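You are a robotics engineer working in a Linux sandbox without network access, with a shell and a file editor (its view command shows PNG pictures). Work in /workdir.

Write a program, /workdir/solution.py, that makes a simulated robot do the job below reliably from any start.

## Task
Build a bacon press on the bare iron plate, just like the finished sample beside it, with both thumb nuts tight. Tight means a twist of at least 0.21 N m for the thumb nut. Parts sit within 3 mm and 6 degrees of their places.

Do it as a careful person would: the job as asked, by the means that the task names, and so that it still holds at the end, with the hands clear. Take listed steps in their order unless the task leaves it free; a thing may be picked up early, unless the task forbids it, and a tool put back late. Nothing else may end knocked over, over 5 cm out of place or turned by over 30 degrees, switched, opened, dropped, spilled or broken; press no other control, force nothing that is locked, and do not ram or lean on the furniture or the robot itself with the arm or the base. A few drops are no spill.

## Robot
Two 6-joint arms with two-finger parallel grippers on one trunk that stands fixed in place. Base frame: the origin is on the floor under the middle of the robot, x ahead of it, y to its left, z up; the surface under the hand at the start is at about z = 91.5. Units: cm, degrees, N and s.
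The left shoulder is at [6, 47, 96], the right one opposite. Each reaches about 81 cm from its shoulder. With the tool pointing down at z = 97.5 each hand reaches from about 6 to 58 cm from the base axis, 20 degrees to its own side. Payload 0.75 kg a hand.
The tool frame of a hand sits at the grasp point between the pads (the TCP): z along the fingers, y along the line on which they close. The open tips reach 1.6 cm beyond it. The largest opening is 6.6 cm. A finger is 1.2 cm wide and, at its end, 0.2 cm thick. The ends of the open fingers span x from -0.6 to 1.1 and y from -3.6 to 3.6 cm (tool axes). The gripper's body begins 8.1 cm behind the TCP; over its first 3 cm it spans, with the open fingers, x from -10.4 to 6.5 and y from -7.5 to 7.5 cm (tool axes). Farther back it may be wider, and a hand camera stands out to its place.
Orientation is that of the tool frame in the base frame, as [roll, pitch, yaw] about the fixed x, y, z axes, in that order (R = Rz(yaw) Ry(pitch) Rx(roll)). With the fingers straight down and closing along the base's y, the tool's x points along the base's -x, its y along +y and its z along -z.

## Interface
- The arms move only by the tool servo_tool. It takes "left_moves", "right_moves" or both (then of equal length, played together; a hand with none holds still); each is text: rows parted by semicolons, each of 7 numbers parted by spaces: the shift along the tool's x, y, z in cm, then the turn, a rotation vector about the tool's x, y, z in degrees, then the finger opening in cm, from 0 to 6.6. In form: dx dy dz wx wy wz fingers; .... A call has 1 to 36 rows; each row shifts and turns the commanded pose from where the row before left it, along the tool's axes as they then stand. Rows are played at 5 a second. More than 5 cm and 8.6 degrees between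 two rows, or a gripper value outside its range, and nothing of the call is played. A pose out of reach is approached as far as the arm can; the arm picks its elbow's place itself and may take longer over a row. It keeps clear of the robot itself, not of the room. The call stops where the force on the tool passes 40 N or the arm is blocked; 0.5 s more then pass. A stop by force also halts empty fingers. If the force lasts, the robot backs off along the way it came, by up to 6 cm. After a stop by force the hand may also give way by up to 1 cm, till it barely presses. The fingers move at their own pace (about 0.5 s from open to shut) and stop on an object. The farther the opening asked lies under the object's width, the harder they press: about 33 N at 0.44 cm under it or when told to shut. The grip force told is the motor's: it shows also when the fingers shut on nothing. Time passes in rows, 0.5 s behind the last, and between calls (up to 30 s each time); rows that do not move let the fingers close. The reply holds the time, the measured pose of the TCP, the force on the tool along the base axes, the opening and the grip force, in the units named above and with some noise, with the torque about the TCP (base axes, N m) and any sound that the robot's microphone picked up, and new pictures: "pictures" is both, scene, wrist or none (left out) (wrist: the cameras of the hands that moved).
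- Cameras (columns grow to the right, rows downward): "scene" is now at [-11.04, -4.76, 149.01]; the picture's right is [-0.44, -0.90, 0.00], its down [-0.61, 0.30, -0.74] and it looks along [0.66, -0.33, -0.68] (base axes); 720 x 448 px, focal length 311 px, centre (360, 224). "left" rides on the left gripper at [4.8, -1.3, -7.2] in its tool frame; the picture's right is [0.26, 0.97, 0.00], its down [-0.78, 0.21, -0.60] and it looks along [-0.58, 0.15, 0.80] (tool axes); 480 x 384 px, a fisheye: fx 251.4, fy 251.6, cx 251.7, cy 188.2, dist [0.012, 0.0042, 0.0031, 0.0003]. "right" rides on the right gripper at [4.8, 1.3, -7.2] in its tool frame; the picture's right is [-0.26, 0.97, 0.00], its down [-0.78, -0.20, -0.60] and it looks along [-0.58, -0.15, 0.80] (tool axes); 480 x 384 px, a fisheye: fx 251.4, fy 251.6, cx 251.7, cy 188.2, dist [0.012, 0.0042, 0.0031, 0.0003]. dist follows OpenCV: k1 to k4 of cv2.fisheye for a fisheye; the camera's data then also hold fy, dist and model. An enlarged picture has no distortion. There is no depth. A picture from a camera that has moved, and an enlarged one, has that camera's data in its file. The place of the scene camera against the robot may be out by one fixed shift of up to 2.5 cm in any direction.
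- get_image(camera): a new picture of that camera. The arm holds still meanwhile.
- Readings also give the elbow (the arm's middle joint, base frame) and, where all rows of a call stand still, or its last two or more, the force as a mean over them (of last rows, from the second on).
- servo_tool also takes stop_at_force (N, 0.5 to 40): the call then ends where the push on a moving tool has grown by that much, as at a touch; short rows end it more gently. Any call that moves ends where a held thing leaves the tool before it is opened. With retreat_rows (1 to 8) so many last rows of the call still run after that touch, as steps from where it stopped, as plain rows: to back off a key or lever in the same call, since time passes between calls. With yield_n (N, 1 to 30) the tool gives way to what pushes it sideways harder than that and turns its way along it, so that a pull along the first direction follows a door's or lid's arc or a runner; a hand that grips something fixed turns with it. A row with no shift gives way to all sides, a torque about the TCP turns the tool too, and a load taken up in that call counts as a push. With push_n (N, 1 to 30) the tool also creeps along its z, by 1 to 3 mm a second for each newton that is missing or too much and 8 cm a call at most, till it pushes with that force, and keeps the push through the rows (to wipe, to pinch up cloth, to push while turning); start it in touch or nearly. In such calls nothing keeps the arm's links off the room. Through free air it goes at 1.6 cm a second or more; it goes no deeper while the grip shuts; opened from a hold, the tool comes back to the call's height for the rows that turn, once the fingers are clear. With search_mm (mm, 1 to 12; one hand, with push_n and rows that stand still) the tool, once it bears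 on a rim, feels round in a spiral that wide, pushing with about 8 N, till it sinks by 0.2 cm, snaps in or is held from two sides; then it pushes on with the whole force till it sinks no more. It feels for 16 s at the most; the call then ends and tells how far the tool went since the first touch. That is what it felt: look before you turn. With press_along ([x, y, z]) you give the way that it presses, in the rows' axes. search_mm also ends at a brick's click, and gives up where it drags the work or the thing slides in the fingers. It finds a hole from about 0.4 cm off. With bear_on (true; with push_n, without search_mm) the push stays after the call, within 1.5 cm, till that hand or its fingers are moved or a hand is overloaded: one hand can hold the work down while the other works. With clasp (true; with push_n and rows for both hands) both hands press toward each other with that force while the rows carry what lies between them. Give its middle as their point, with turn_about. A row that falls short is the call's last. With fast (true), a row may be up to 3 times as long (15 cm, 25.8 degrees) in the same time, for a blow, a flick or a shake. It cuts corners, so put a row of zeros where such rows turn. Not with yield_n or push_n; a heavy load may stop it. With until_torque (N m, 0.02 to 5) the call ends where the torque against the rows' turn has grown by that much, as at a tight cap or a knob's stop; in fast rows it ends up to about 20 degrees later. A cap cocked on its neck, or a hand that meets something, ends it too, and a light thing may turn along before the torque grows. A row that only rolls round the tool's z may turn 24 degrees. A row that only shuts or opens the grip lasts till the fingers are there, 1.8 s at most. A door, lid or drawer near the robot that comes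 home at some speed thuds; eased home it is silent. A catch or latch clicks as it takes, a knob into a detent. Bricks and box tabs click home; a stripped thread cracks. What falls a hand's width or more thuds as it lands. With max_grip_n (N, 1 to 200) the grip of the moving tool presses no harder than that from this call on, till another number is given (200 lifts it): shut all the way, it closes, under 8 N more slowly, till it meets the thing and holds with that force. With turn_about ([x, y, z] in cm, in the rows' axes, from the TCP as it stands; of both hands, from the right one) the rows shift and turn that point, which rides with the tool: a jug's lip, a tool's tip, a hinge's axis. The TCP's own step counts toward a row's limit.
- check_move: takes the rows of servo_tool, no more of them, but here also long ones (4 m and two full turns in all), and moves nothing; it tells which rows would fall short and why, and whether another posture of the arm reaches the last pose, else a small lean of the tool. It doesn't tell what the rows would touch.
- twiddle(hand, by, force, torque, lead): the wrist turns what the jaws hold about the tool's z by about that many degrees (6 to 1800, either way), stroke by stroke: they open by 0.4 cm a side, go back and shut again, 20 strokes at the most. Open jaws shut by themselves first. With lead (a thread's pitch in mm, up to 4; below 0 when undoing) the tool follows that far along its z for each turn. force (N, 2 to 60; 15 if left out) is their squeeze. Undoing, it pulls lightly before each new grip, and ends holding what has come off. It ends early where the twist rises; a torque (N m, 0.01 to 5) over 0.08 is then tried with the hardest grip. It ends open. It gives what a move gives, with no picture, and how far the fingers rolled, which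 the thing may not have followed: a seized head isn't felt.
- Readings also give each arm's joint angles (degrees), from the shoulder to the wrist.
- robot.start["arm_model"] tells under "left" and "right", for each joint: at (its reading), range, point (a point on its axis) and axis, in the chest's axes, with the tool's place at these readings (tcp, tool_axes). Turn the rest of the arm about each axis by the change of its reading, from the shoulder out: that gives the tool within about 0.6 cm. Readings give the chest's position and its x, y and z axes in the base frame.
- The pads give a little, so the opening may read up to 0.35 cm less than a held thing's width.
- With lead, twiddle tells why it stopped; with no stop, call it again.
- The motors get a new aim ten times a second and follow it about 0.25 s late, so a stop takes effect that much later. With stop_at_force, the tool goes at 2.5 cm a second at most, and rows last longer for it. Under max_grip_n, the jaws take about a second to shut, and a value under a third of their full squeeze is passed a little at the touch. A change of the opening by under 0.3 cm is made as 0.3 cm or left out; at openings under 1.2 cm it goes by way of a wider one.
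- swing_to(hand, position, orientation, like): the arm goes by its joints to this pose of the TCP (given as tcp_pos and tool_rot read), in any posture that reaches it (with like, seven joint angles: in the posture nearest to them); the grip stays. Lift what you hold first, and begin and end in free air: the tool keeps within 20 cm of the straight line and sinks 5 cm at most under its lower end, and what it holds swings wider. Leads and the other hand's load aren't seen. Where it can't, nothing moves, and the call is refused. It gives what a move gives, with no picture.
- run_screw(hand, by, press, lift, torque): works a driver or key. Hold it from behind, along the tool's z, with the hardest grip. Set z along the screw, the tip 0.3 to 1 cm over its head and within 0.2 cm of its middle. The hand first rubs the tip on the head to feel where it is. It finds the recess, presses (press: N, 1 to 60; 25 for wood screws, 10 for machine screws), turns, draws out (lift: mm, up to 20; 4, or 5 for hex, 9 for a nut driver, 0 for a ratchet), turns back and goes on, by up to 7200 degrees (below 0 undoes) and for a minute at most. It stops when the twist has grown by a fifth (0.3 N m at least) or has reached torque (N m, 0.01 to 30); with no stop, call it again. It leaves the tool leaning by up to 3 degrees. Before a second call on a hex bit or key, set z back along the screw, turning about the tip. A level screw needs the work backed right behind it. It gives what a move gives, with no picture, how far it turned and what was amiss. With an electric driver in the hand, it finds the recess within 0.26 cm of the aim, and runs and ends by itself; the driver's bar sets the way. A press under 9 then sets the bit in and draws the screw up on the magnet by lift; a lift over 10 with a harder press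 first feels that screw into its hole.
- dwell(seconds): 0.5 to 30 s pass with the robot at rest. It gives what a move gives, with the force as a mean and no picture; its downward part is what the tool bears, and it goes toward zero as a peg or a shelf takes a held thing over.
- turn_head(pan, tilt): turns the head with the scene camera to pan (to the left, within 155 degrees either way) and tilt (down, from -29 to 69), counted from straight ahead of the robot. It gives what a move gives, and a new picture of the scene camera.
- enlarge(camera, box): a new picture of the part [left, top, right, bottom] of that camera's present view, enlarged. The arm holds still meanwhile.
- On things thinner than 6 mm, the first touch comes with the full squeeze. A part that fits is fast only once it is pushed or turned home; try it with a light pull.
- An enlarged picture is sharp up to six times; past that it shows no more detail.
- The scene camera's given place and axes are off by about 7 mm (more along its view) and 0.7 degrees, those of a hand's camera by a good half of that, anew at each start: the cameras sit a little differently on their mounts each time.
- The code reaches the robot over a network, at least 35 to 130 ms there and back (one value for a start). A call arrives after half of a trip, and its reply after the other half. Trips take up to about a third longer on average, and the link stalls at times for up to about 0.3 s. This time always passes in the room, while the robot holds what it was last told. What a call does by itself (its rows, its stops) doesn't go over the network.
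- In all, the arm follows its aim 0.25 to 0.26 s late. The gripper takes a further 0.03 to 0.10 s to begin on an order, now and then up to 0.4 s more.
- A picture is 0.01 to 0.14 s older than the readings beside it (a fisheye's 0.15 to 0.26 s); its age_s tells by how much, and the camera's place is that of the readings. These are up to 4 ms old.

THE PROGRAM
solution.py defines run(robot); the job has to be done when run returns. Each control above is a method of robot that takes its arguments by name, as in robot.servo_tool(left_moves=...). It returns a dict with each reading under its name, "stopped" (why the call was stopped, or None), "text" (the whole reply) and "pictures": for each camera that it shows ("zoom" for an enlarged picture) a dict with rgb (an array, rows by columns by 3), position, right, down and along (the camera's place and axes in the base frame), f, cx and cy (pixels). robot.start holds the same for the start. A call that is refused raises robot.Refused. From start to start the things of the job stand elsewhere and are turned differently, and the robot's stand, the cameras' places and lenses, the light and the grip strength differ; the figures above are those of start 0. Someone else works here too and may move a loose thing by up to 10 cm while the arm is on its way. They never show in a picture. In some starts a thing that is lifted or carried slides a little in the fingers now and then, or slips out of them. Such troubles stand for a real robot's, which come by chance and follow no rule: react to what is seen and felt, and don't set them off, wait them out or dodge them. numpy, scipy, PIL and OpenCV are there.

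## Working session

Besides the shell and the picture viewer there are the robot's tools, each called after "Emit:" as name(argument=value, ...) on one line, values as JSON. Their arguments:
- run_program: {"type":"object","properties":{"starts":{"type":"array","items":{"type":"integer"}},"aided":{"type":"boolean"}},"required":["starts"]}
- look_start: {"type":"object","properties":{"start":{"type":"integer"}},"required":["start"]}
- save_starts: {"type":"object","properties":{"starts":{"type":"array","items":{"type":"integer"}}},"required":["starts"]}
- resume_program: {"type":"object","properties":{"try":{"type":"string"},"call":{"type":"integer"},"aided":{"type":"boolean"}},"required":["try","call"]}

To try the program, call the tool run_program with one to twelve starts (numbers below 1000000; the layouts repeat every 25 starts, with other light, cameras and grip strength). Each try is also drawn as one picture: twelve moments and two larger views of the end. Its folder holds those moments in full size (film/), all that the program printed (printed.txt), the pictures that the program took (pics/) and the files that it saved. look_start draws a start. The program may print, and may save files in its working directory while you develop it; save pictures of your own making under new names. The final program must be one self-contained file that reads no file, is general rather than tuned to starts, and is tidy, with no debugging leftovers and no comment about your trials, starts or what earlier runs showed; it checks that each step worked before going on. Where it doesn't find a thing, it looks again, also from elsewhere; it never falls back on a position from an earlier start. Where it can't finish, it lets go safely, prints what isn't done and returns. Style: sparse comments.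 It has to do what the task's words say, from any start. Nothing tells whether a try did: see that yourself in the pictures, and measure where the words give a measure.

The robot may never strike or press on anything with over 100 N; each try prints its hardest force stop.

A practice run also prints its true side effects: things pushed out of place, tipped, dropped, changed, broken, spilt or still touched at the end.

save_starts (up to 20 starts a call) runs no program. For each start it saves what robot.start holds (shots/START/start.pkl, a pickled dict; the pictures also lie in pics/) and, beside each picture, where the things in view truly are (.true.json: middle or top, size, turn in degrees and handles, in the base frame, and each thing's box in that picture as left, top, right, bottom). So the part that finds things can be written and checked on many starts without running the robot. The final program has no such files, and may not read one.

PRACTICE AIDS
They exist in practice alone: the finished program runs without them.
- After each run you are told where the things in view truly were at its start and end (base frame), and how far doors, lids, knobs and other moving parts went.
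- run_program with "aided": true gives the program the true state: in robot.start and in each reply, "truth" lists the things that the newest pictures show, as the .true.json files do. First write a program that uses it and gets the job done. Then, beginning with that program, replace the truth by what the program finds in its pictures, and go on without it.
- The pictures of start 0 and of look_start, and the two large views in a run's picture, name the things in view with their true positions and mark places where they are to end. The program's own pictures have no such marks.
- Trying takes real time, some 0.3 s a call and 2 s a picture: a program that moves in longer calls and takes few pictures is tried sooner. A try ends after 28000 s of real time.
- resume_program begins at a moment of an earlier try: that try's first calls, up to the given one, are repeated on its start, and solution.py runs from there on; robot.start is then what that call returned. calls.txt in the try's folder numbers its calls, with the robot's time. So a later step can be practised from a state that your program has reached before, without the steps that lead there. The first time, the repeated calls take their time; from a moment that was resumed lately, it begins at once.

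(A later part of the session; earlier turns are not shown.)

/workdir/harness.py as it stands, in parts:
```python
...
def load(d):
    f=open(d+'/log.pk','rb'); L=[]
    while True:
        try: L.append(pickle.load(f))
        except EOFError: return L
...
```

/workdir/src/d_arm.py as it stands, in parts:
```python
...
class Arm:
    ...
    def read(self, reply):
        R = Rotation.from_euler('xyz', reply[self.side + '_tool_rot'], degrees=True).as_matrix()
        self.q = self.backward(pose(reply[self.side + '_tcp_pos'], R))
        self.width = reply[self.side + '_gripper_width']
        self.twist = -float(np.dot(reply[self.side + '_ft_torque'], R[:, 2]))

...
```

```bash
cd /workdir; ls -d runs/01[5-7]*; for s in 9 12; do grep -n -A75 "run_down" runs/016_start$s/dev.txt | cut -c1-200 | grep -E "roll|grip|run_down|seated" | head -70; done 2>/dev/null | head -120
```

```text
runs/015_start0
runs/016_start1
runs/016_start12
runs/016_start15
runs/016_start16
runs/016_start17
runs/016_start2
runs/016_start21
runs/016_start3
runs/016_start4
runs/016_start5
runs/016_start7
runs/016_start9
runs/017_start21
637: 559 659.0  run_down nut[ 47.3 -36.3]
638- 560 662.1   roll 169.4 order 170.0 twist 0.06 [ 47.39 -36.31 103.68] w 2.65 [([46.9, -31.3, 96.9], -90.0, 0), ([46.9, -31.2, 100.1], -89.0, 0), ([46.9, -36.0, 102.4], 9.0, 0)]
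639- 562 664.0   grip 4.4 w 4.35 0.1 moved [ 0.01 -0.02  0.02]
640- 563 667.6   roll -169.5 order -170.0 twist 0.01 [ 47.39 -36.39 103.73] w 4.35 [([46.9, -31.3, 96.9], -90.0, 0), ([46.9, -31.2, 100.1], -89.0, 0), ([46.9, -36.0, 102.4], 9.0, 0)]
641- 564 668.5   grip 0.0 w 2.72 33.5 moved [0.   0.07 0.03]
642- 565 673.5   roll 169.3 order 170.0 twist 0.03 [ 47.38 -36.32 103.76] w 2.69 [([46.9, -31.3, 96.9], -90.0, 0), ([46.9, -31.3, 100.1], -89.0, 0), ([46.9, -36.0, 102.3], 37.0, 0)]
643- 567 675.5   grip 4.4 w 4.39 0.0 moved [ 0.02 -0.04  0.02]
644- 568 679.0   roll -169.5 order -170.0 twist 0.01 [ 47.39 -36.41 103.84] w 4.39 [([46.9, -31.3, 96.9], -90.0, 0), ([46.9, -31.3, 100.1], -89.0, 0), ([46.9, -36.0, 102.3], 36.0, 0)]
645- 569 680.0   grip 0.0 w 2.75 32.7 moved [0.   0.05 0.01]
646- 570 685.1   roll 169.4 order 170.0 twist 0.04 [ 47.37 -36.34 103.85] w 2.72 [([46.9, -31.3, 96.9], -90.0, 0), ([46.9, -31.3, 100.1], -89.0, 0), ([46.9, -36.0, 102.2], 59.0, 0)]
647- 572 687.0   grip 4.4 w 4.42 0.0 moved [ 0.02 -0.02  0.01]
648- 573 690.6   roll -169.4 order -170.0 twist 0.00 [ 47.43 -36.46 103.9 ] w 4.42 [([46.9, -31.3, 96.9], -90.0, 0), ([46.9, -31.3, 100.1], -89.0, 0), ([46.9, -36.0, 102.2], 59.0, 0)]
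649- 574 691.9   grip 0.0 w 2.72 33.1 moved [-0.08  0.08  0.01]
650- 575 697.0   roll 169.4 order 170.0 twist 0.05 [ 47.34 -36.37 103.9 ] w 2.72 [([46.9, -31.4, 96.9], -90.0, 0), ([46.9, -31.3, 100.1], -89.0, 0), ([46.9, -36.1, 102.1], 79.0, 0)]
651- 577 699.2   grip 4.4 w 4.42 0.0 moved [ 0.01 -0.03 -0.  ]
652- 578 702.8   roll -169.5 order -170.0 twist 0.03 [ 47.37 -36.43 103.99] w 4.42 [([46.9, -31.4, 96.9], -90.0, 0), ([46.9, -31.3, 100.1], -89.0, 0), ([46.9, -36.1, 102.1], 79.0, 0)]
653- 579 703.7   grip 0.0 w 2.65 32.8 moved [-0.01  0.04  0.01]
654- 580 712.3   roll 169.0 order 170.0 twist 0.04 [ 47.37 -36.38 103.99] w 2.65 [([46.9, -31.4, 96.9], -90.0, 0), ([46.9, -31.4, 100.1], -89.0, 0), ([46.9, -36.1, 102.0], 100.0, 0)]
655- 582 714.2   grip 4.4 w 4.35 0.1 moved [ 0.01 -0.02  0.01]
656- 583 717.8   roll -169.7 order -170.0 twist -0.01 [ 47.44 -36.48 104.14] w 4.35 [([46.9, -31.4, 96.9], -90.0, 0), ([46.9, -31.4, 100.1], -89.0, 0), ([46.9, -36.1, 102.0], 100.0, 0)]
657- 584 718.8   grip 0.0 w 2.69 32.7 moved [ 0.    0.05 -0.02]
658- 585 724.9   roll 169.0 order 170.0 twist 0.01 [ 47.48 -36.41 104.09] w 2.65 [([46.9, -31.5, 96.9], -90.0, 0), ([46.9, -31.4, 100.1], -90.0, 0), ([46.9, -36.2, 101.9], 127.0, 0)]
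659- 587 726.9   grip 4.4 w 4.35 0.1 moved [ 0.01 -0.02  0.01]
660- 588 730.4   roll -169.5 order -170.0 twist 0.01 [ 47.54 -36.55 104.22] w 4.35 [([46.9, -31.5, 96.9], -90.0, 0), ([46.9, -31.4, 100.1], -90.0, 0), ([46.9, -36.2, 101.9], 127.0, 0)]
661- 589 731.4   grip 0.0 w 2.72 33.1 moved [-0.01  0.04  0.  ]
663- 590 734.5   roll -72.9 order -72.9 twist -0.02 [ 47.72 -37.47 104.26] w 0.0 [([46.7, -30.9, 96.9], -90.0, 0), ([46.7, -30.9, 100.1], -90.0, 0), ([46.7, -35.6, 101.9], 115.0, 0)]
664- 591 735.4   roll -70.1 order -69.9 twist 0.00 [ 47.69 -37.49 104.27] w 0.0 [([46.7, -30.9, 96.9], -90.0, 0), ([46.7, -30.9, 100.1], -90.0, 0), ([46.7, -35.6, 101.9], 115.0, 0)]
665- 593 737.4   grip 4.4 w 4.39 0.1 moved [-0.04  0.08  0.18]
666- 594 739.0   roll -169.9 order -170.0 twist -0.05 [ 47.71 -37.63 104.5 ] w 4.39 [([46.7, -30.9, 96.9], -90.0, 0), ([46.7, -30.9, 100.1], -90.0, 0), ([46.7, -35.6, 101.9], 115.0, 0)]
667- 595 740.0   grip 0.0 w 0.0 25.8 moved [ 0.01 -0.    0.  ]
670- 596 741.0  grip 1.6 w 1.6 0.1 moved [-0.   -0.02  0.01]
680- 608 758.6 grip 0.0 w 2.69 32.8 moved [ 0.03 -0.16 -0.04]
681: 608 758.6 run_down nut[ 47.1 -35.9]
682- 609 761.8  roll 169.1 order 170.0 twist 0.01 [ 47.14 -35.91 103.23] w 2.69 [([46.7, -30.9, 96.9], -91.0, 0), ([46.7, -30.9, 100.1], -90.0, 0), ([46.7, -35.6, 101.9], -52.0, 0)]
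683- 611 763.7  grip 4.4 w 4.39 0.1 moved [ 0.04 -0.02 -0.  ]
684- 612 767.3  roll -169.4 order -170.0 twist 0.02 [ 47.14 -36.   103.22] w 4.39 [([46.7, -30.9, 96.9], -91.0, 0), ([46.7, -30.9, 100.1], -90.0, 0), ([46.7, -35.6, 101.9], -52.0, 0)]
685- 613 768.3  grip 0.0 w 2.72 33.3 moved [-0.04  0.1   0.01]
687- 614 771.8  roll -20.8 order -20.8 twist -0.19 [ 47.13 -35.9  103.23] w 2.69 [([46.7, -30.9, 96.9], -91.0, 0), ([46.7, -30.9, 100.1], -90.0, 0), ([46.6, -35.6, 101.8], 169.0, 0)]
688- 615 772.7  roll -19.6 order -17.8 twist 0.21 [ 47.13 -35.9  103.23] w 2.69 [([46.7, -30.9, 96.9], -91.0, 0), ([46.7, -30.9, 100.1], -90.0, 0), ([46.6, -35.6, 101.8], 168.0, 0)]
689- 616 773.7  roll -13.7 order -11.8 twist 0.27 [ 47.13 -35.91 103.23] w 2.69 [([46.7, -30.9, 96.9], -91.0, 0), ([46.7, -30.9, 100.1], -90.0, 0), ([46.6, -35.6, 101.8], 162.0, 0)]
690- 617 774.7  roll -8.0 order -5.8 twist 0.28 [ 47.12 -35.91 103.23] w 2.69 [([46.7, -30.9, 96.9], -91.0, 0), ([46.7, -30.9, 100.1], -90.0, 0), ([46.6, -35.6, 101.8], 157.0, 0)]
691- 618 775.6  roll -1.9 order 0.2 twist 0.34 [ 47.12 -35.91 103.23] w 2.69 [([46.7, -30.9, 96.9], -91.0, 0), ([46.7, -30.9, 100.1], -90.0, 0), ([46.6, -35.6, 101.8], 152.0, 0)]
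692- 619 776.4  roll 1.0 order 3.2 twist 0.37 [ 47.1  -35.91 103.23] w 2.69 [([46.7, -30.9, 96.9], -91.0, 0), ([46.7, -30.9, 100.1], -90.0, 0), ([46.6, -35.6, 101.8], 150.0, 0)]
693- 620 777.2  roll 3.9 order 6.2 twist 0.39 [ 47.1  -35.91 103.23] w 2.69 [([46.7, -30.9, 96.9], -91.0, 0), ([46.7, -30.9, 100.1], -90.0, 0), ([46.6, -35.6, 101.8], 148.0, 0)]
694- 622 779.2  grip 4.4 w 4.39 0.0 moved [ 0.01 -0.02  0.01]
698- 625 781.6  PRINT seated nut True 0.09
712- 638 796.6  grip 0.0 w 2.75 33.2 moved [ 0.02 -0.03 -0.04]
721- 645 805.7   grip 4.4 w 4.45 0.0 moved [-0.08  0.05 -0.14]
736- 660 822.5  grip 0.0 w 2.72 33.0 moved [ 0.02 -0.03 -0.09]
753: 674 835.8  run_down nut[ 47.2 -26.3]
754- 675 839.2   roll 168.5 order 170.0 twist 0.01 [ 47.22 -26.37 103.66] w 2.72 [([46.7, -30.9, 96.9], -91.0, 0), ([46.8, -30.9, 100.1], -91.0, 0), ([46.8, -26.2, 102.4], -91.0, 0), ([46.6, -35.6, 10
755- 677 841.2   grip 4.4 w 4.42 0.0 moved [-0.01  0.04  0.01]
756- 678 844.7   roll -170.0 order -170.0 twist 0.01 [ 47.22 -26.31 103.82] w 4.42 [([46.7, -30.9, 96.9], -91.0, 0), ([46.8, -30.9, 100.1], -91.0, 0), ([46.8, -26.2, 102.4], -91.0, 0), ([46.6, -35.6, 
757- 679 846.2   grip 0.0 w 2.69 33.2 moved [ 0.01 -0.03  0.01]
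758- 680 852.0   roll 168.4 order 170.0 twist 0.02 [ 47.24 -26.35 103.78] w 2.65 [([46.7, -30.9, 96.9], -91.0, 0), ([46.8, -30.9, 100.1], -91.0, 0), ([46.8, -26.2, 102.3], -68.0, 0), ([46.6, -35.6, 10
759- 682 853.9   grip 4.4 w 4.35 0.1 moved [-0.01  0.04  0.02]
760- 683 857.5   roll -170.2 order -170.0 twist -0.01 [ 47.21 -26.26 103.95] w 4.35 [([46.7, -30.9, 96.9], -91.0, 0), ([46.8, -30.9, 100.1], -91.0, 0), ([46.8, -26.2, 102.3], -68.0, 0), ([46.6, -35.6,
761- 684 858.5   grip 0.0 w 2.72 33.3 moved [ 0.04 -0.05  0.04]
762- 685 864.2   roll 168.6 order 170.0 twist 0.04 [ 47.28 -26.32 103.96] w 2.69 [([46.7, -30.8, 96.9], -91.0, 0), ([46.8, -30.9, 100.1], -91.0, 0), ([46.8, -26.1, 102.2], -44.0, 0), ([46.6, -35.5, 10
763- 687 866.2   grip 4.4 w 4.39 0.0 moved [-0.01  0.02  0.05]
764- 688 869.7   roll -170.2 order -170.0 twist -0.00 [ 47.24 -26.24 104.18] w 4.39 [([46.7, -30.8, 96.9], -91.0, 0), ([46.8, -30.9, 100.1], -91.0, 0), ([46.8, -26.1, 102.2], -44.0, 0), ([46.6, -35.5,
765- 689 870.7   grip 0.0 w 2.75 33.1 moved [ 0.02 -0.05  0.01]
766- 690 876.5   roll 168.5 order 170.0 twist 0.05 [ 47.27 -26.29 104.17] w 2.75 [([46.7, -30.8, 96.9], -91.0, 0), ([46.8, -30.9, 100.1], -91.0, 0), ([46.8, -26.1, 102.1], -21.0, 0), ([46.6, -35.5, 10
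767- 692 878.2   grip 4.4 w 4.45 0.0 moved [-0.01  0.06  0.01]
768- 693 881.8   roll -170.3 order -170.0 twist -0.01 [ 47.26 -26.23 104.31] w 4.45 [([46.7, -30.8, 96.9], -91.0, 0), ([46.8, -30.9, 100.1], -91.0, 0), ([46.8, -26.1, 102.1], -21.0, 0), ([46.6, -35.5,
769- 694 883.2   grip 0.0 w 2.69 32.8 moved [ 0.02 -0.08  0.03]
770- 695 888.2   roll 168.2 order 170.0 twist 0.00 [ 47.28 -26.28 104.33] w 2.69 [([46.7, -30.8, 96.9], -91.0, 0), ([46.8, -30.8, 100.1], -91.0, 0), ([46.8, -26.1, 102.0], -4.0, 0), ([46.7, -35.5, 101
771- 697 890.1   grip 4.4 w 4.39 0.0 moved [0.04 0.05 0.08]
772- 698 893.7   roll -170.5 order -170.0 twist -0.06 [ 47.25 -26.16 104.54] w 4.39 [([46.7, -30.8, 96.9], -91.0, 0), ([46.8, -30.8, 100.1], -91.0, 0), ([46.8, -26.1, 102.0], -4.0, 0), ([46.7, -35.5, 
773- 699 895.2   grip 0.0 w 0.0 23.7 moved [ 0.01 -0.01  0.01]
```

```bash
cd /workdir; for s in 1 3 7 9 12 15 16 17 21; do echo "== $s"; grep -E "fingers" runs/016_start$s/dev.txt | cut -c1-120 | head -3; grep -E "offsets" runs/016_start$s/dev.txt | sed -n '4p' | cut -c1-260; done; grep -n -B14 -A3 "do not get down" runs/016_start16/dev.txt | cut -c1-220 | head -60
```

```text
== 1
   8   9.6  fingers 0.87 [-0.25 -0.3   0.13] [ 0.1  -0.08  0.07]
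  55  81.9   offsets [-0.04  0.53 -0.56 -0.72 -2.05 -1.51] [0. 0. 0. 0. 0. 0.] scene [-0.12  1.51  2.19] plate true [ 42.5 -24.5  96.9] err [ 1.06 -0.04  0.05] yaw -0.2 tilt 0/0.0
== 3
   8  10.3  fingers 0.88 [-0.06  0.04  0.26] [ 0.   -0.09  0.07]
  44  57.4   offsets [-1.68  0.1  -0.38  5.24  0.23  2.61] [0. 0. 0. 0. 0. 0.] scene [-0.5   1.91  0.64] plate true [50.  -4.9 96.9] err [0.57 0.39 0.05] yaw -0.0 tilt 0/0.0
== 7
   9  13.8  fingers 0.89 [-0.9  -0.08  0.64] [ 0.    0.05 -0.01]
 140 183.7  fingers 0.80 [ 0.64  0.31 -0.1 ] [ 0.03  0.08 -0.02]
 514 646.3 PRINT Setback: the fingers missed the nut.
  63  77.8   offsets [-1.07  0.37 -0.52  3.06 -1.23 -1.71] [0. 0. 0. 0. 0. 0.] scene [-1.29  2.14  0.96] plate true [52.5  2.3 96.9] err [1.21 0.39 0.05] yaw 0.4 tilt 0/0.0
== 9
   8   9.5  fingers 0.85 [ 0.31 -0.31 -0.02] [ 0.09 -0.17  0.03]
 133 176.4  fingers 0.79 [ 0.12 -0.02  0.23] [0.1  0.06 0.03]
 595 740.0 PRINT Setback: the fingers missed the nut.
  61  74.7   offsets [-0.86  0.24 -0.11  1.3  -1.07  1.72] [0. 0. 0. 0. 0. 0.] scene [-0.34  1.73  1.35] plate true [49.6 -7.1 96.9] err [ 1.16 -0.03  0.05] yaw -1.0 tilt 0/0.0
== 12
   9  13.6  fingers 0.87 [-0.32 -0.07  0.63] [-0.02 -0.13  0.05]
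 136 190.3  fingers 0.75 [-0.39 -0.26  0.07] [ 0.09  0.06 -0.04]
  62  82.1   offsets [-0.49  0.71 -0.83 -0.39 -1.94  1.42] [0. 0. 0. 0. 0. 0.] scene [0.25 1.47 2.  ] plate true [47.7  2.8 96.9] err [1.94 0.03 0.05] yaw -0.7 tilt 0/0.0
== 15
   8   9.1  fingers 0.77 [ 0.23  0.27 -0.6 ] [-0.02 -0.06 -0.04]
  36  53.6  fingers 0.78 [0.26 0.3  0.35] [ 0.01  0.22 -0.07]
  48  71.3   offsets [-0.15 -0.15  0.05 -0.57 -0.47 -0.77] [ 0.05  0.33 -0.38 -0.35 -0.18  2.78] scene [1.07 2.53 1.9 ] plate true [ 43.7 -24.4  96.9] err [ 0.57 -0.43  0.05] yaw -0.2 tilt 0/0.0
== 16
   8  10.0  fingers 0.82 [-0.25 -0.26  0.73] [ 0.06  0.19 -0.16]
 128 180.9  fingers 0.73 [-0.11  0.27  0.27] [-0.01 -0.09  0.05]
 171 243.5 PRINT Setback: the fingers do not get down to the weight.
  64  85.0   offsets [-0.19  0.78 -1.27 -0.58  1.5   0.72] [0. 0. 0. 0. 0. 0.] scene [ 0.63  2.37 -1.51] plate true [57.3  4.3 96.9] err [1.02 0.18 0.05] yaw 0.7 tilt 0/0.0
== 17
   8  10.7  fingers 0.87 [-0.72  0.05  0.4 ] [ 0.05 -0.1   0.03]
 130 190.9  fingers 0.85 [ 0.35 -0.38 -0.45] [ 0.05 -0.   -0.07]
 646 946.2 PRINT Setback: the fingers missed the nut.
  60  78.7   offsets [ 0.52  0.54 -0.54 -2.33 -1.76  0.7 ] [0. 0. 0. 0. 0. 0.] scene [0.32 0.91 2.32] plate true [45.   4.  96.9] err [1.07 0.08 0.05] yaw -0.3 tilt 0/0.0
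== 21
   8   8.5  fingers 0.86 [ 0.04 -0.24  0.11] [ 0.08 -0.09  0.03]
 504 646.8 PRINT Setback: the fingers missed the nut.
 562 717.5 PRINT Setback: the fingers missed the nut.
  54  72.2   offsets [ 0.88  0.17 -0.49 -2.75 -2.66  5.31] [0. 0. 0. 0. 0. 0.] scene [0.56 0.7  2.72] plate true [ 48.4 -33.9  96.9] err [ 1.32 -0.25  0.05] yaw 0.2 tilt 0/0.0
186- 158 225.6  see weight OK 0.81 0.80 sd [0.63 0.75 1.21] d [-0.04 -0.02 -0.16] [-0.1  0.  -0.1] true [43.7 -8.  92.1] err [ 0.29 -0.13  0.  ] yaw 0.0 tilt 0/0.0
187- 159 230.8 go l 21 [ 30.11  47.35 118.73] miss [ 0.12  0.34 -0.29] [ 1.4  0.3  0.4 -0.8 -0.2  0.7] F [ 9. -0.  5.] w 6.57
188- 163 230.8 survey 0.6s real 476 plate[ 44.4 -30.6] sample[62.8 22.8] weight[44.1 -8. ] spacer[41.3  7.9] spacer[ 48.1 -59.9] shield[38.3 28.1] ferrule[ 54.3 -57.9] ferrule[41.2 15.5] grip[ 44.2 -51.9] nut[47.2 15.2] 
189- 163 230.8   offsets [-0.37  0.71 -1.14 -0.45  1.05  0.94] [ 0.19  0.97 -0.93  1.27  0.79  2.85] scene [ 0.43  2.39 -1.59] plate true [ 43.8 -30.3  96.9] err [ 0.63 -0.26  0.05] yaw -0.9 tilt 0/0.0
190- 163 230.8 plan_mount weight[44.1 -8. ] -> (2.80,weight[44.1 -8. ],(0.71,right,-1.57,0.00,0.00),1.03) 0.0s
191- 163 230.8 take weight[44.1 -8. ] (0.71,right,-1.57,0.00,0.00)
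192- 164 237.2  go r 20 [44.12 -8.31 96.72] miss [ 0.01  0.08 -0.03] [ 0.1 -0.2  0.4 -0.2 -0.6 -0. ] F [-10. -11.  -2.] w 6.57
193- 165 237.2  see weight OK 0.74 0.81 sd [0.36 0.45 0.28] d [-0.05 -0.07 -0.14] [ 0.1 -0.3  0.3] true [43.7 -8.  92.1] err [ 0.37 -0.   -0.  ] yaw -0.0 tilt 0/0.0
194- 166 238.6  go r 2 [44.14 -8.53 94.04] miss [ 0.06 -0.18 -0.21] [-0.2  0.   0.4 -0.  -0.1 -0. ] F [2. 3. 5.] w 6.57
195- 167 238.6  see weight OK 0.76 0.76 sd [0.09 0.07 0.13] d [ 0.01  0.01 -0.02] [ 0.1  0.  -0. ] true [43.7 -8.  92.1] err [ 0.36 -0.02 -0.  ] yaw -0.0 tilt 0/0.0
196- 168 240.0  go r 2 [44.14 -8.51 93.77] miss [ 0.07 -0.15  0.42] [-0.1 -0.  -0.8 -0.1  1.   0.2] F [-2. -2.  6.] w 6.54
197- 169 241.2  go r 2 [44.17 -8.51 93.73] miss [ 0.11 -0.15  0.38] [-0.2 -0.4 -0.1  0.   0.2  0.2] F [ 8.  7. 15.] w 6.51
198- 170 242.3  go r 2 [44.2  -8.47 93.74] miss [ 0.14 -0.1   0.39] [-0.2 -0.2 -0.4 -0.1  0.4 -0.2] F [ 9.  5. 17.] w 6.6
199- 171 243.5  go r 2 [44.19 -8.47 93.75] miss [ 0.14 -0.1   0.4 ] [-0.2 -0.4  0.   0.  -0.  -0.2] F [ 9.  5. 19.] w 6.6
200: 171 243.5 PRINT Setback: the fingers do not get down to the weight.
201- 171 243.5 recover
202- 172 246.3  go r 10 [ 39.87 -11.97 106.65] miss [-0.45  0.4  -0.05] [ 0.7  0.   0.  -0.   0.1  0.6] F [ 0. -0. -7.] w 6.57
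203- 173 250.1 go r 15 [ 29.94 -46.84 118.87] miss [-0.05  0.15 -0.15] [0.  0.3 0.  0.4 0.5 0.3] F [9. 2. 7.] w 6.57
```

```bash
cd /workdir; for s in 1 3 7 9 12 15 16 17 21; do echo "== $s: $(grep -B1 -E ' fingers 0' runs/016_start$s/dev.txt | grep -oE ' w [0-9.]+' | tr '\n' ' ') | open3: $(grep -E 'go r' runs/016_start$s/dev.txt | head -4 | grep -oE ' w [0-9.]+' | tr '\n' ' ') | held: $(grep -E 'grip 0.0' runs/016_start$s/dev.txt | grep -oE 'w [0-9.]+ [0-9.]+' | head -8 | tr '\n' ';')"; done; ls runs/016_start16/pics | head -14; ls runs/016_start16/*.jpg | sed -n '1,3p'; python3 - <<'E'
import json
for s in (16,1,9):
    import glob
    f=sorted(glob.glob('/workdir/runs/016_start%d/pics/*right.json'%s))[1]
    print(f,json.load(open(f)))
E
```

```text
== 1:  w 2.99  | open3:  w 6.6  w 2.99  w 2.99  w 2.99  | held: w 2.7 26.7;w 0.58 26.0;w 5.19 25.8;
== 3:  w 3.0  | open3:  w 6.6  w 3.0  w 3.0  w 3.0  | held: w 1.98 23.0;w 1.99 23.1;w 1.81 23.1;w 2.7 23.5;w 0.57 22.7;w 0.57 23.0;w 5.17 23.0;
== 7:  w 2.99  w 2.99  | open3:  w 6.6  w 2.99  w 2.99  w 2.99  | held: w 2.0 28.4;w 1.85 28.0;w 2.71 28.2;w 2.75 27.7;w 0.57 27.6;w 0.57 27.8;w 5.17 28.2;w 5.17 28.1;
== 9:  w 2.99  w 2.99  | open3:  w 6.6  w 2.99  w 2.99  w 2.99  | held: w 2.01 33.3;w 1.97 32.4;w 1.84 33.0;w 2.69 33.0;w 0.54 33.2;w 0.58 33.0;w 5.17 33.6;w 5.17 32.7;
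== 12:  w 3.01  w 3.01  | open3:  w 6.6  w 3.01  w 3.01  w 3.01  | held: w 1.86 32.9;w 1.83 32.9;w 2.7 33.2;w 2.01 32.7;w 0.56 32.7;w 0.56 32.7;w 5.18 33.0;w 5.18 32.7;
== 15:  w 3.0  w 3.0  | open3:  w 6.59  w 3.0  w 3.0  w 3.0  | held: w 0.55 25.8;w 5.18 26.4;
== 16:  w 3.0  w 3.0  | open3:  w 3.0  w 3.0  w 3.0  w 3.0  | held: w 2.7 32.9;w 1.95 33.2;w 1.77 32.9;w 0.36 32.8;w 0.54 33.1;w 0.57 32.9;w 5.16 33.3;w 5.19 33.3;
== 17:  w 3.0  w 3.0  | open3:  w 3.0  w 3.0  w 3.0  w 3.0  | held: w 2.04 20.8;w 2.04 20.9;w 1.8 20.9;w 2.73 20.9;w 0.57 20.9;w 0.57 21.0;w 5.19 21.2;w 5.19 20.7;
== 21:  w 2.99  | open3:  w 6.6  w 2.99  w 2.99  w 2.99  | held: w 2.71 21.8;w 0.57 22.1;w 5.17 22.2;w 5.17 21.9;w 1.84 21.8;w 1.79 21.8;w 3.56 22.1;w 1.98 22.2;
000_left.json
000_left.png
000_right.json
000_right.png
000_scene.json
000_scene.png
001_scene.json
001_scene.png
003_zoom.json
003_zoom.png
004_zoom.json
004_zoom.png
005_zoom.json
005_zoom.png
runs/016_start16/o0006.jpg
runs/016_start16/o0020.jpg
runs/016_start16/o0043.jpg
/workdir/runs/016_start16/pics/009_right.json {'position': [29.64, -26.79, 115.78], 'right': [-0.3867, 0.9222, -0.0067], 'down': [0.7367, 0.3133, 0.5993], 'along': [0.5547, 0.2269, -0.8005], 'f': 251.4, 'cx': 251.7, 'cy': 188.2, 'fy': 251.6, 'dist': [0.012, 0.0042, 0.0031, 0.0003], 'model': 'fisheye', 'age_s': 0.252}
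/workdir/runs/016_start1/pics/009_right.json {'position': [27.85, -36.02, 115.84], 'right': [-0.1463, 0.9892, 0.0077], 'down': [0.7902, 0.1123, 0.6025], 'along': [0.595, 0.0943, -0.7981], 'f': 251.4, 'cx': 251.7, 'cy': 188.2, 'fy': 251.6, 'dist': [0.012, 0.0042, 0.0031, 0.0003], 'model': 'fisheye', 'age_s': 0.208}
/workdir/runs/016_start9/pics/009_right.json {'position': [34.4, -32.56, 116.08], 'right': [-0.1644, 0.9864, 0.0059], 'down': [0.7855, 0.1273, 0.6057], 'along': [0.5967, 0.1042, -0.7957], 'f': 251.4, 'cx': 251.7, 'cy': 188.2, 'fy': 251.6, 'dist': [0.012, 0.0042, 0.0031, 0.0003], 'model': 'fisheye', 'age_s': 0.219}
```

```bash
cd /workdir; ls runs/016_start12/s*_nut.jpg | head -20 | tr '\n' ' '; cat mt.py; python3 - <<'E'
import json
t=json.load(open('/workdir/start0/pics/000_scene.true.json')) if False else None
import glob
f=sorted(glob.glob('/workdir/shots/0/pics/*scene*.true.json'))
print(f); print(open(f[0]).read()[:1500])
E
```

```text
runs/016_start12/s0014_nut.jpg runs/016_start12/s0016_nut.jpg runs/016_start12/s0137_nut.jpg runs/016_start12/s0139_nut.jpg runs/016_start12/s0143_nut.jpg import sys,cv2,numpy as np,glob
# usage: mt.py out cols scale files...
out,cols,sc=sys.argv[1],int(sys.argv[2]),float(sys.argv[3]); ims=[]
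for f in sys.argv[4:]:
    im=cv2.imread(f); im=cv2.resize(im,None,fx=sc,fy=sc,interpolation=cv2.INTER_AREA if sc<1 else cv2.INTER_CUBIC)
    cv2.putText(im,f.split('/')[-1][:-4],(3,13),0,0.45,(0,0,255),1); ims.append(im)
h=max(i.shape[0] for i in ims); w=max(i.shape[1] for i in ims)
ims=[cv2.copyMakeBorder(i,0,h-i.shape[0],0,w-i.shape[1],0) for i in ims]
while len(ims)%cols: ims.append(np.zeros((h,w,3),np.uint8))
cv2.imwrite(out,np.vstack([np.hstack(ims[i:i+cols]) for i in range(0,len(ims),cols)]))
['/workdir/shots/0/pics/000_scene.true.json']
{"time_s": 0.0, "things": [{"name": "bacon press plate", "centre": [43.5, -14.9, 96.9], "size": [17.0, 9.5, 10.9], "yaw": -96.0, "tilt": 0, "foot_top_z": [91.5, 102.4], "box": [258, 203, 334, 263]}, {"name": "press weight", "centre": [44.0, 5.0, 92.1], "size": [13.5, 5.2, 1.2], "yaw": -83.0, "tilt": 0, "foot_top_z": [91.5, 92.7], "box": [175, 246, 244, 291]}, {"name": "copper heat shield", "centre": [34.7, 2.7, 92.0], "size": [13.5, 3.6, 1.0], "yaw": -102.0, "tilt": 0, "foot_top_z": [91.5, 92.5], "box": [191, 280, 262, 311]}, {"name": "walnut grip", "centre": [47.5, -32.3, 92.5], "size": [13.5, 2.8, 2.0], "yaw": -88.0, "tilt": 0, "foot_top_z": [91.5, 93.5], "box": [330, 198, 378, 222]}, {"name": "steel spacer", "centre": [40.0, -38.7, 93.2], "size": [1.9, 1.9, 3.4], "yaw": 83.0, "tilt": 0, "foot_top_z": [91.5, 94.9], "box": [384, 210, 393, 224]}, {"name": "brass ferrule", "centre": [51.5, -44.5, 92.3], "size": [2.2, 2.0, 1.6], "yaw": -129.0, "tilt": 0, "foot_top_z": [91.5, 93.1], "box": [382, 186, 389, 194]}, {"name": "steel spacer", "centre": [39.4, -27.7, 93.2], "size": [1.9, 1.9, 3.4], "yaw": -180.0, "tilt": 0, "foot_top_z": [91.5, 94.9], "box": [347, 224, 355, 239]}, {"name": "brass ferrule", "centre": [59.8, -34.3, 92.3], "size":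 [2.2, 2.0, 1.6], "yaw": 13.0, "tilt": 0, "foot_top_z": [91.5, 93.1], "box": [338, 180, 346, 188]}, {"name": "thumb nut", "centre": [33.8, -9.4, 92.2], "size": [2.8, 2.8, 1.5], "yaw": -110.0, "tilt": 0, "foot_top_z": [91.5, 93.0], "box": [279, 26
```

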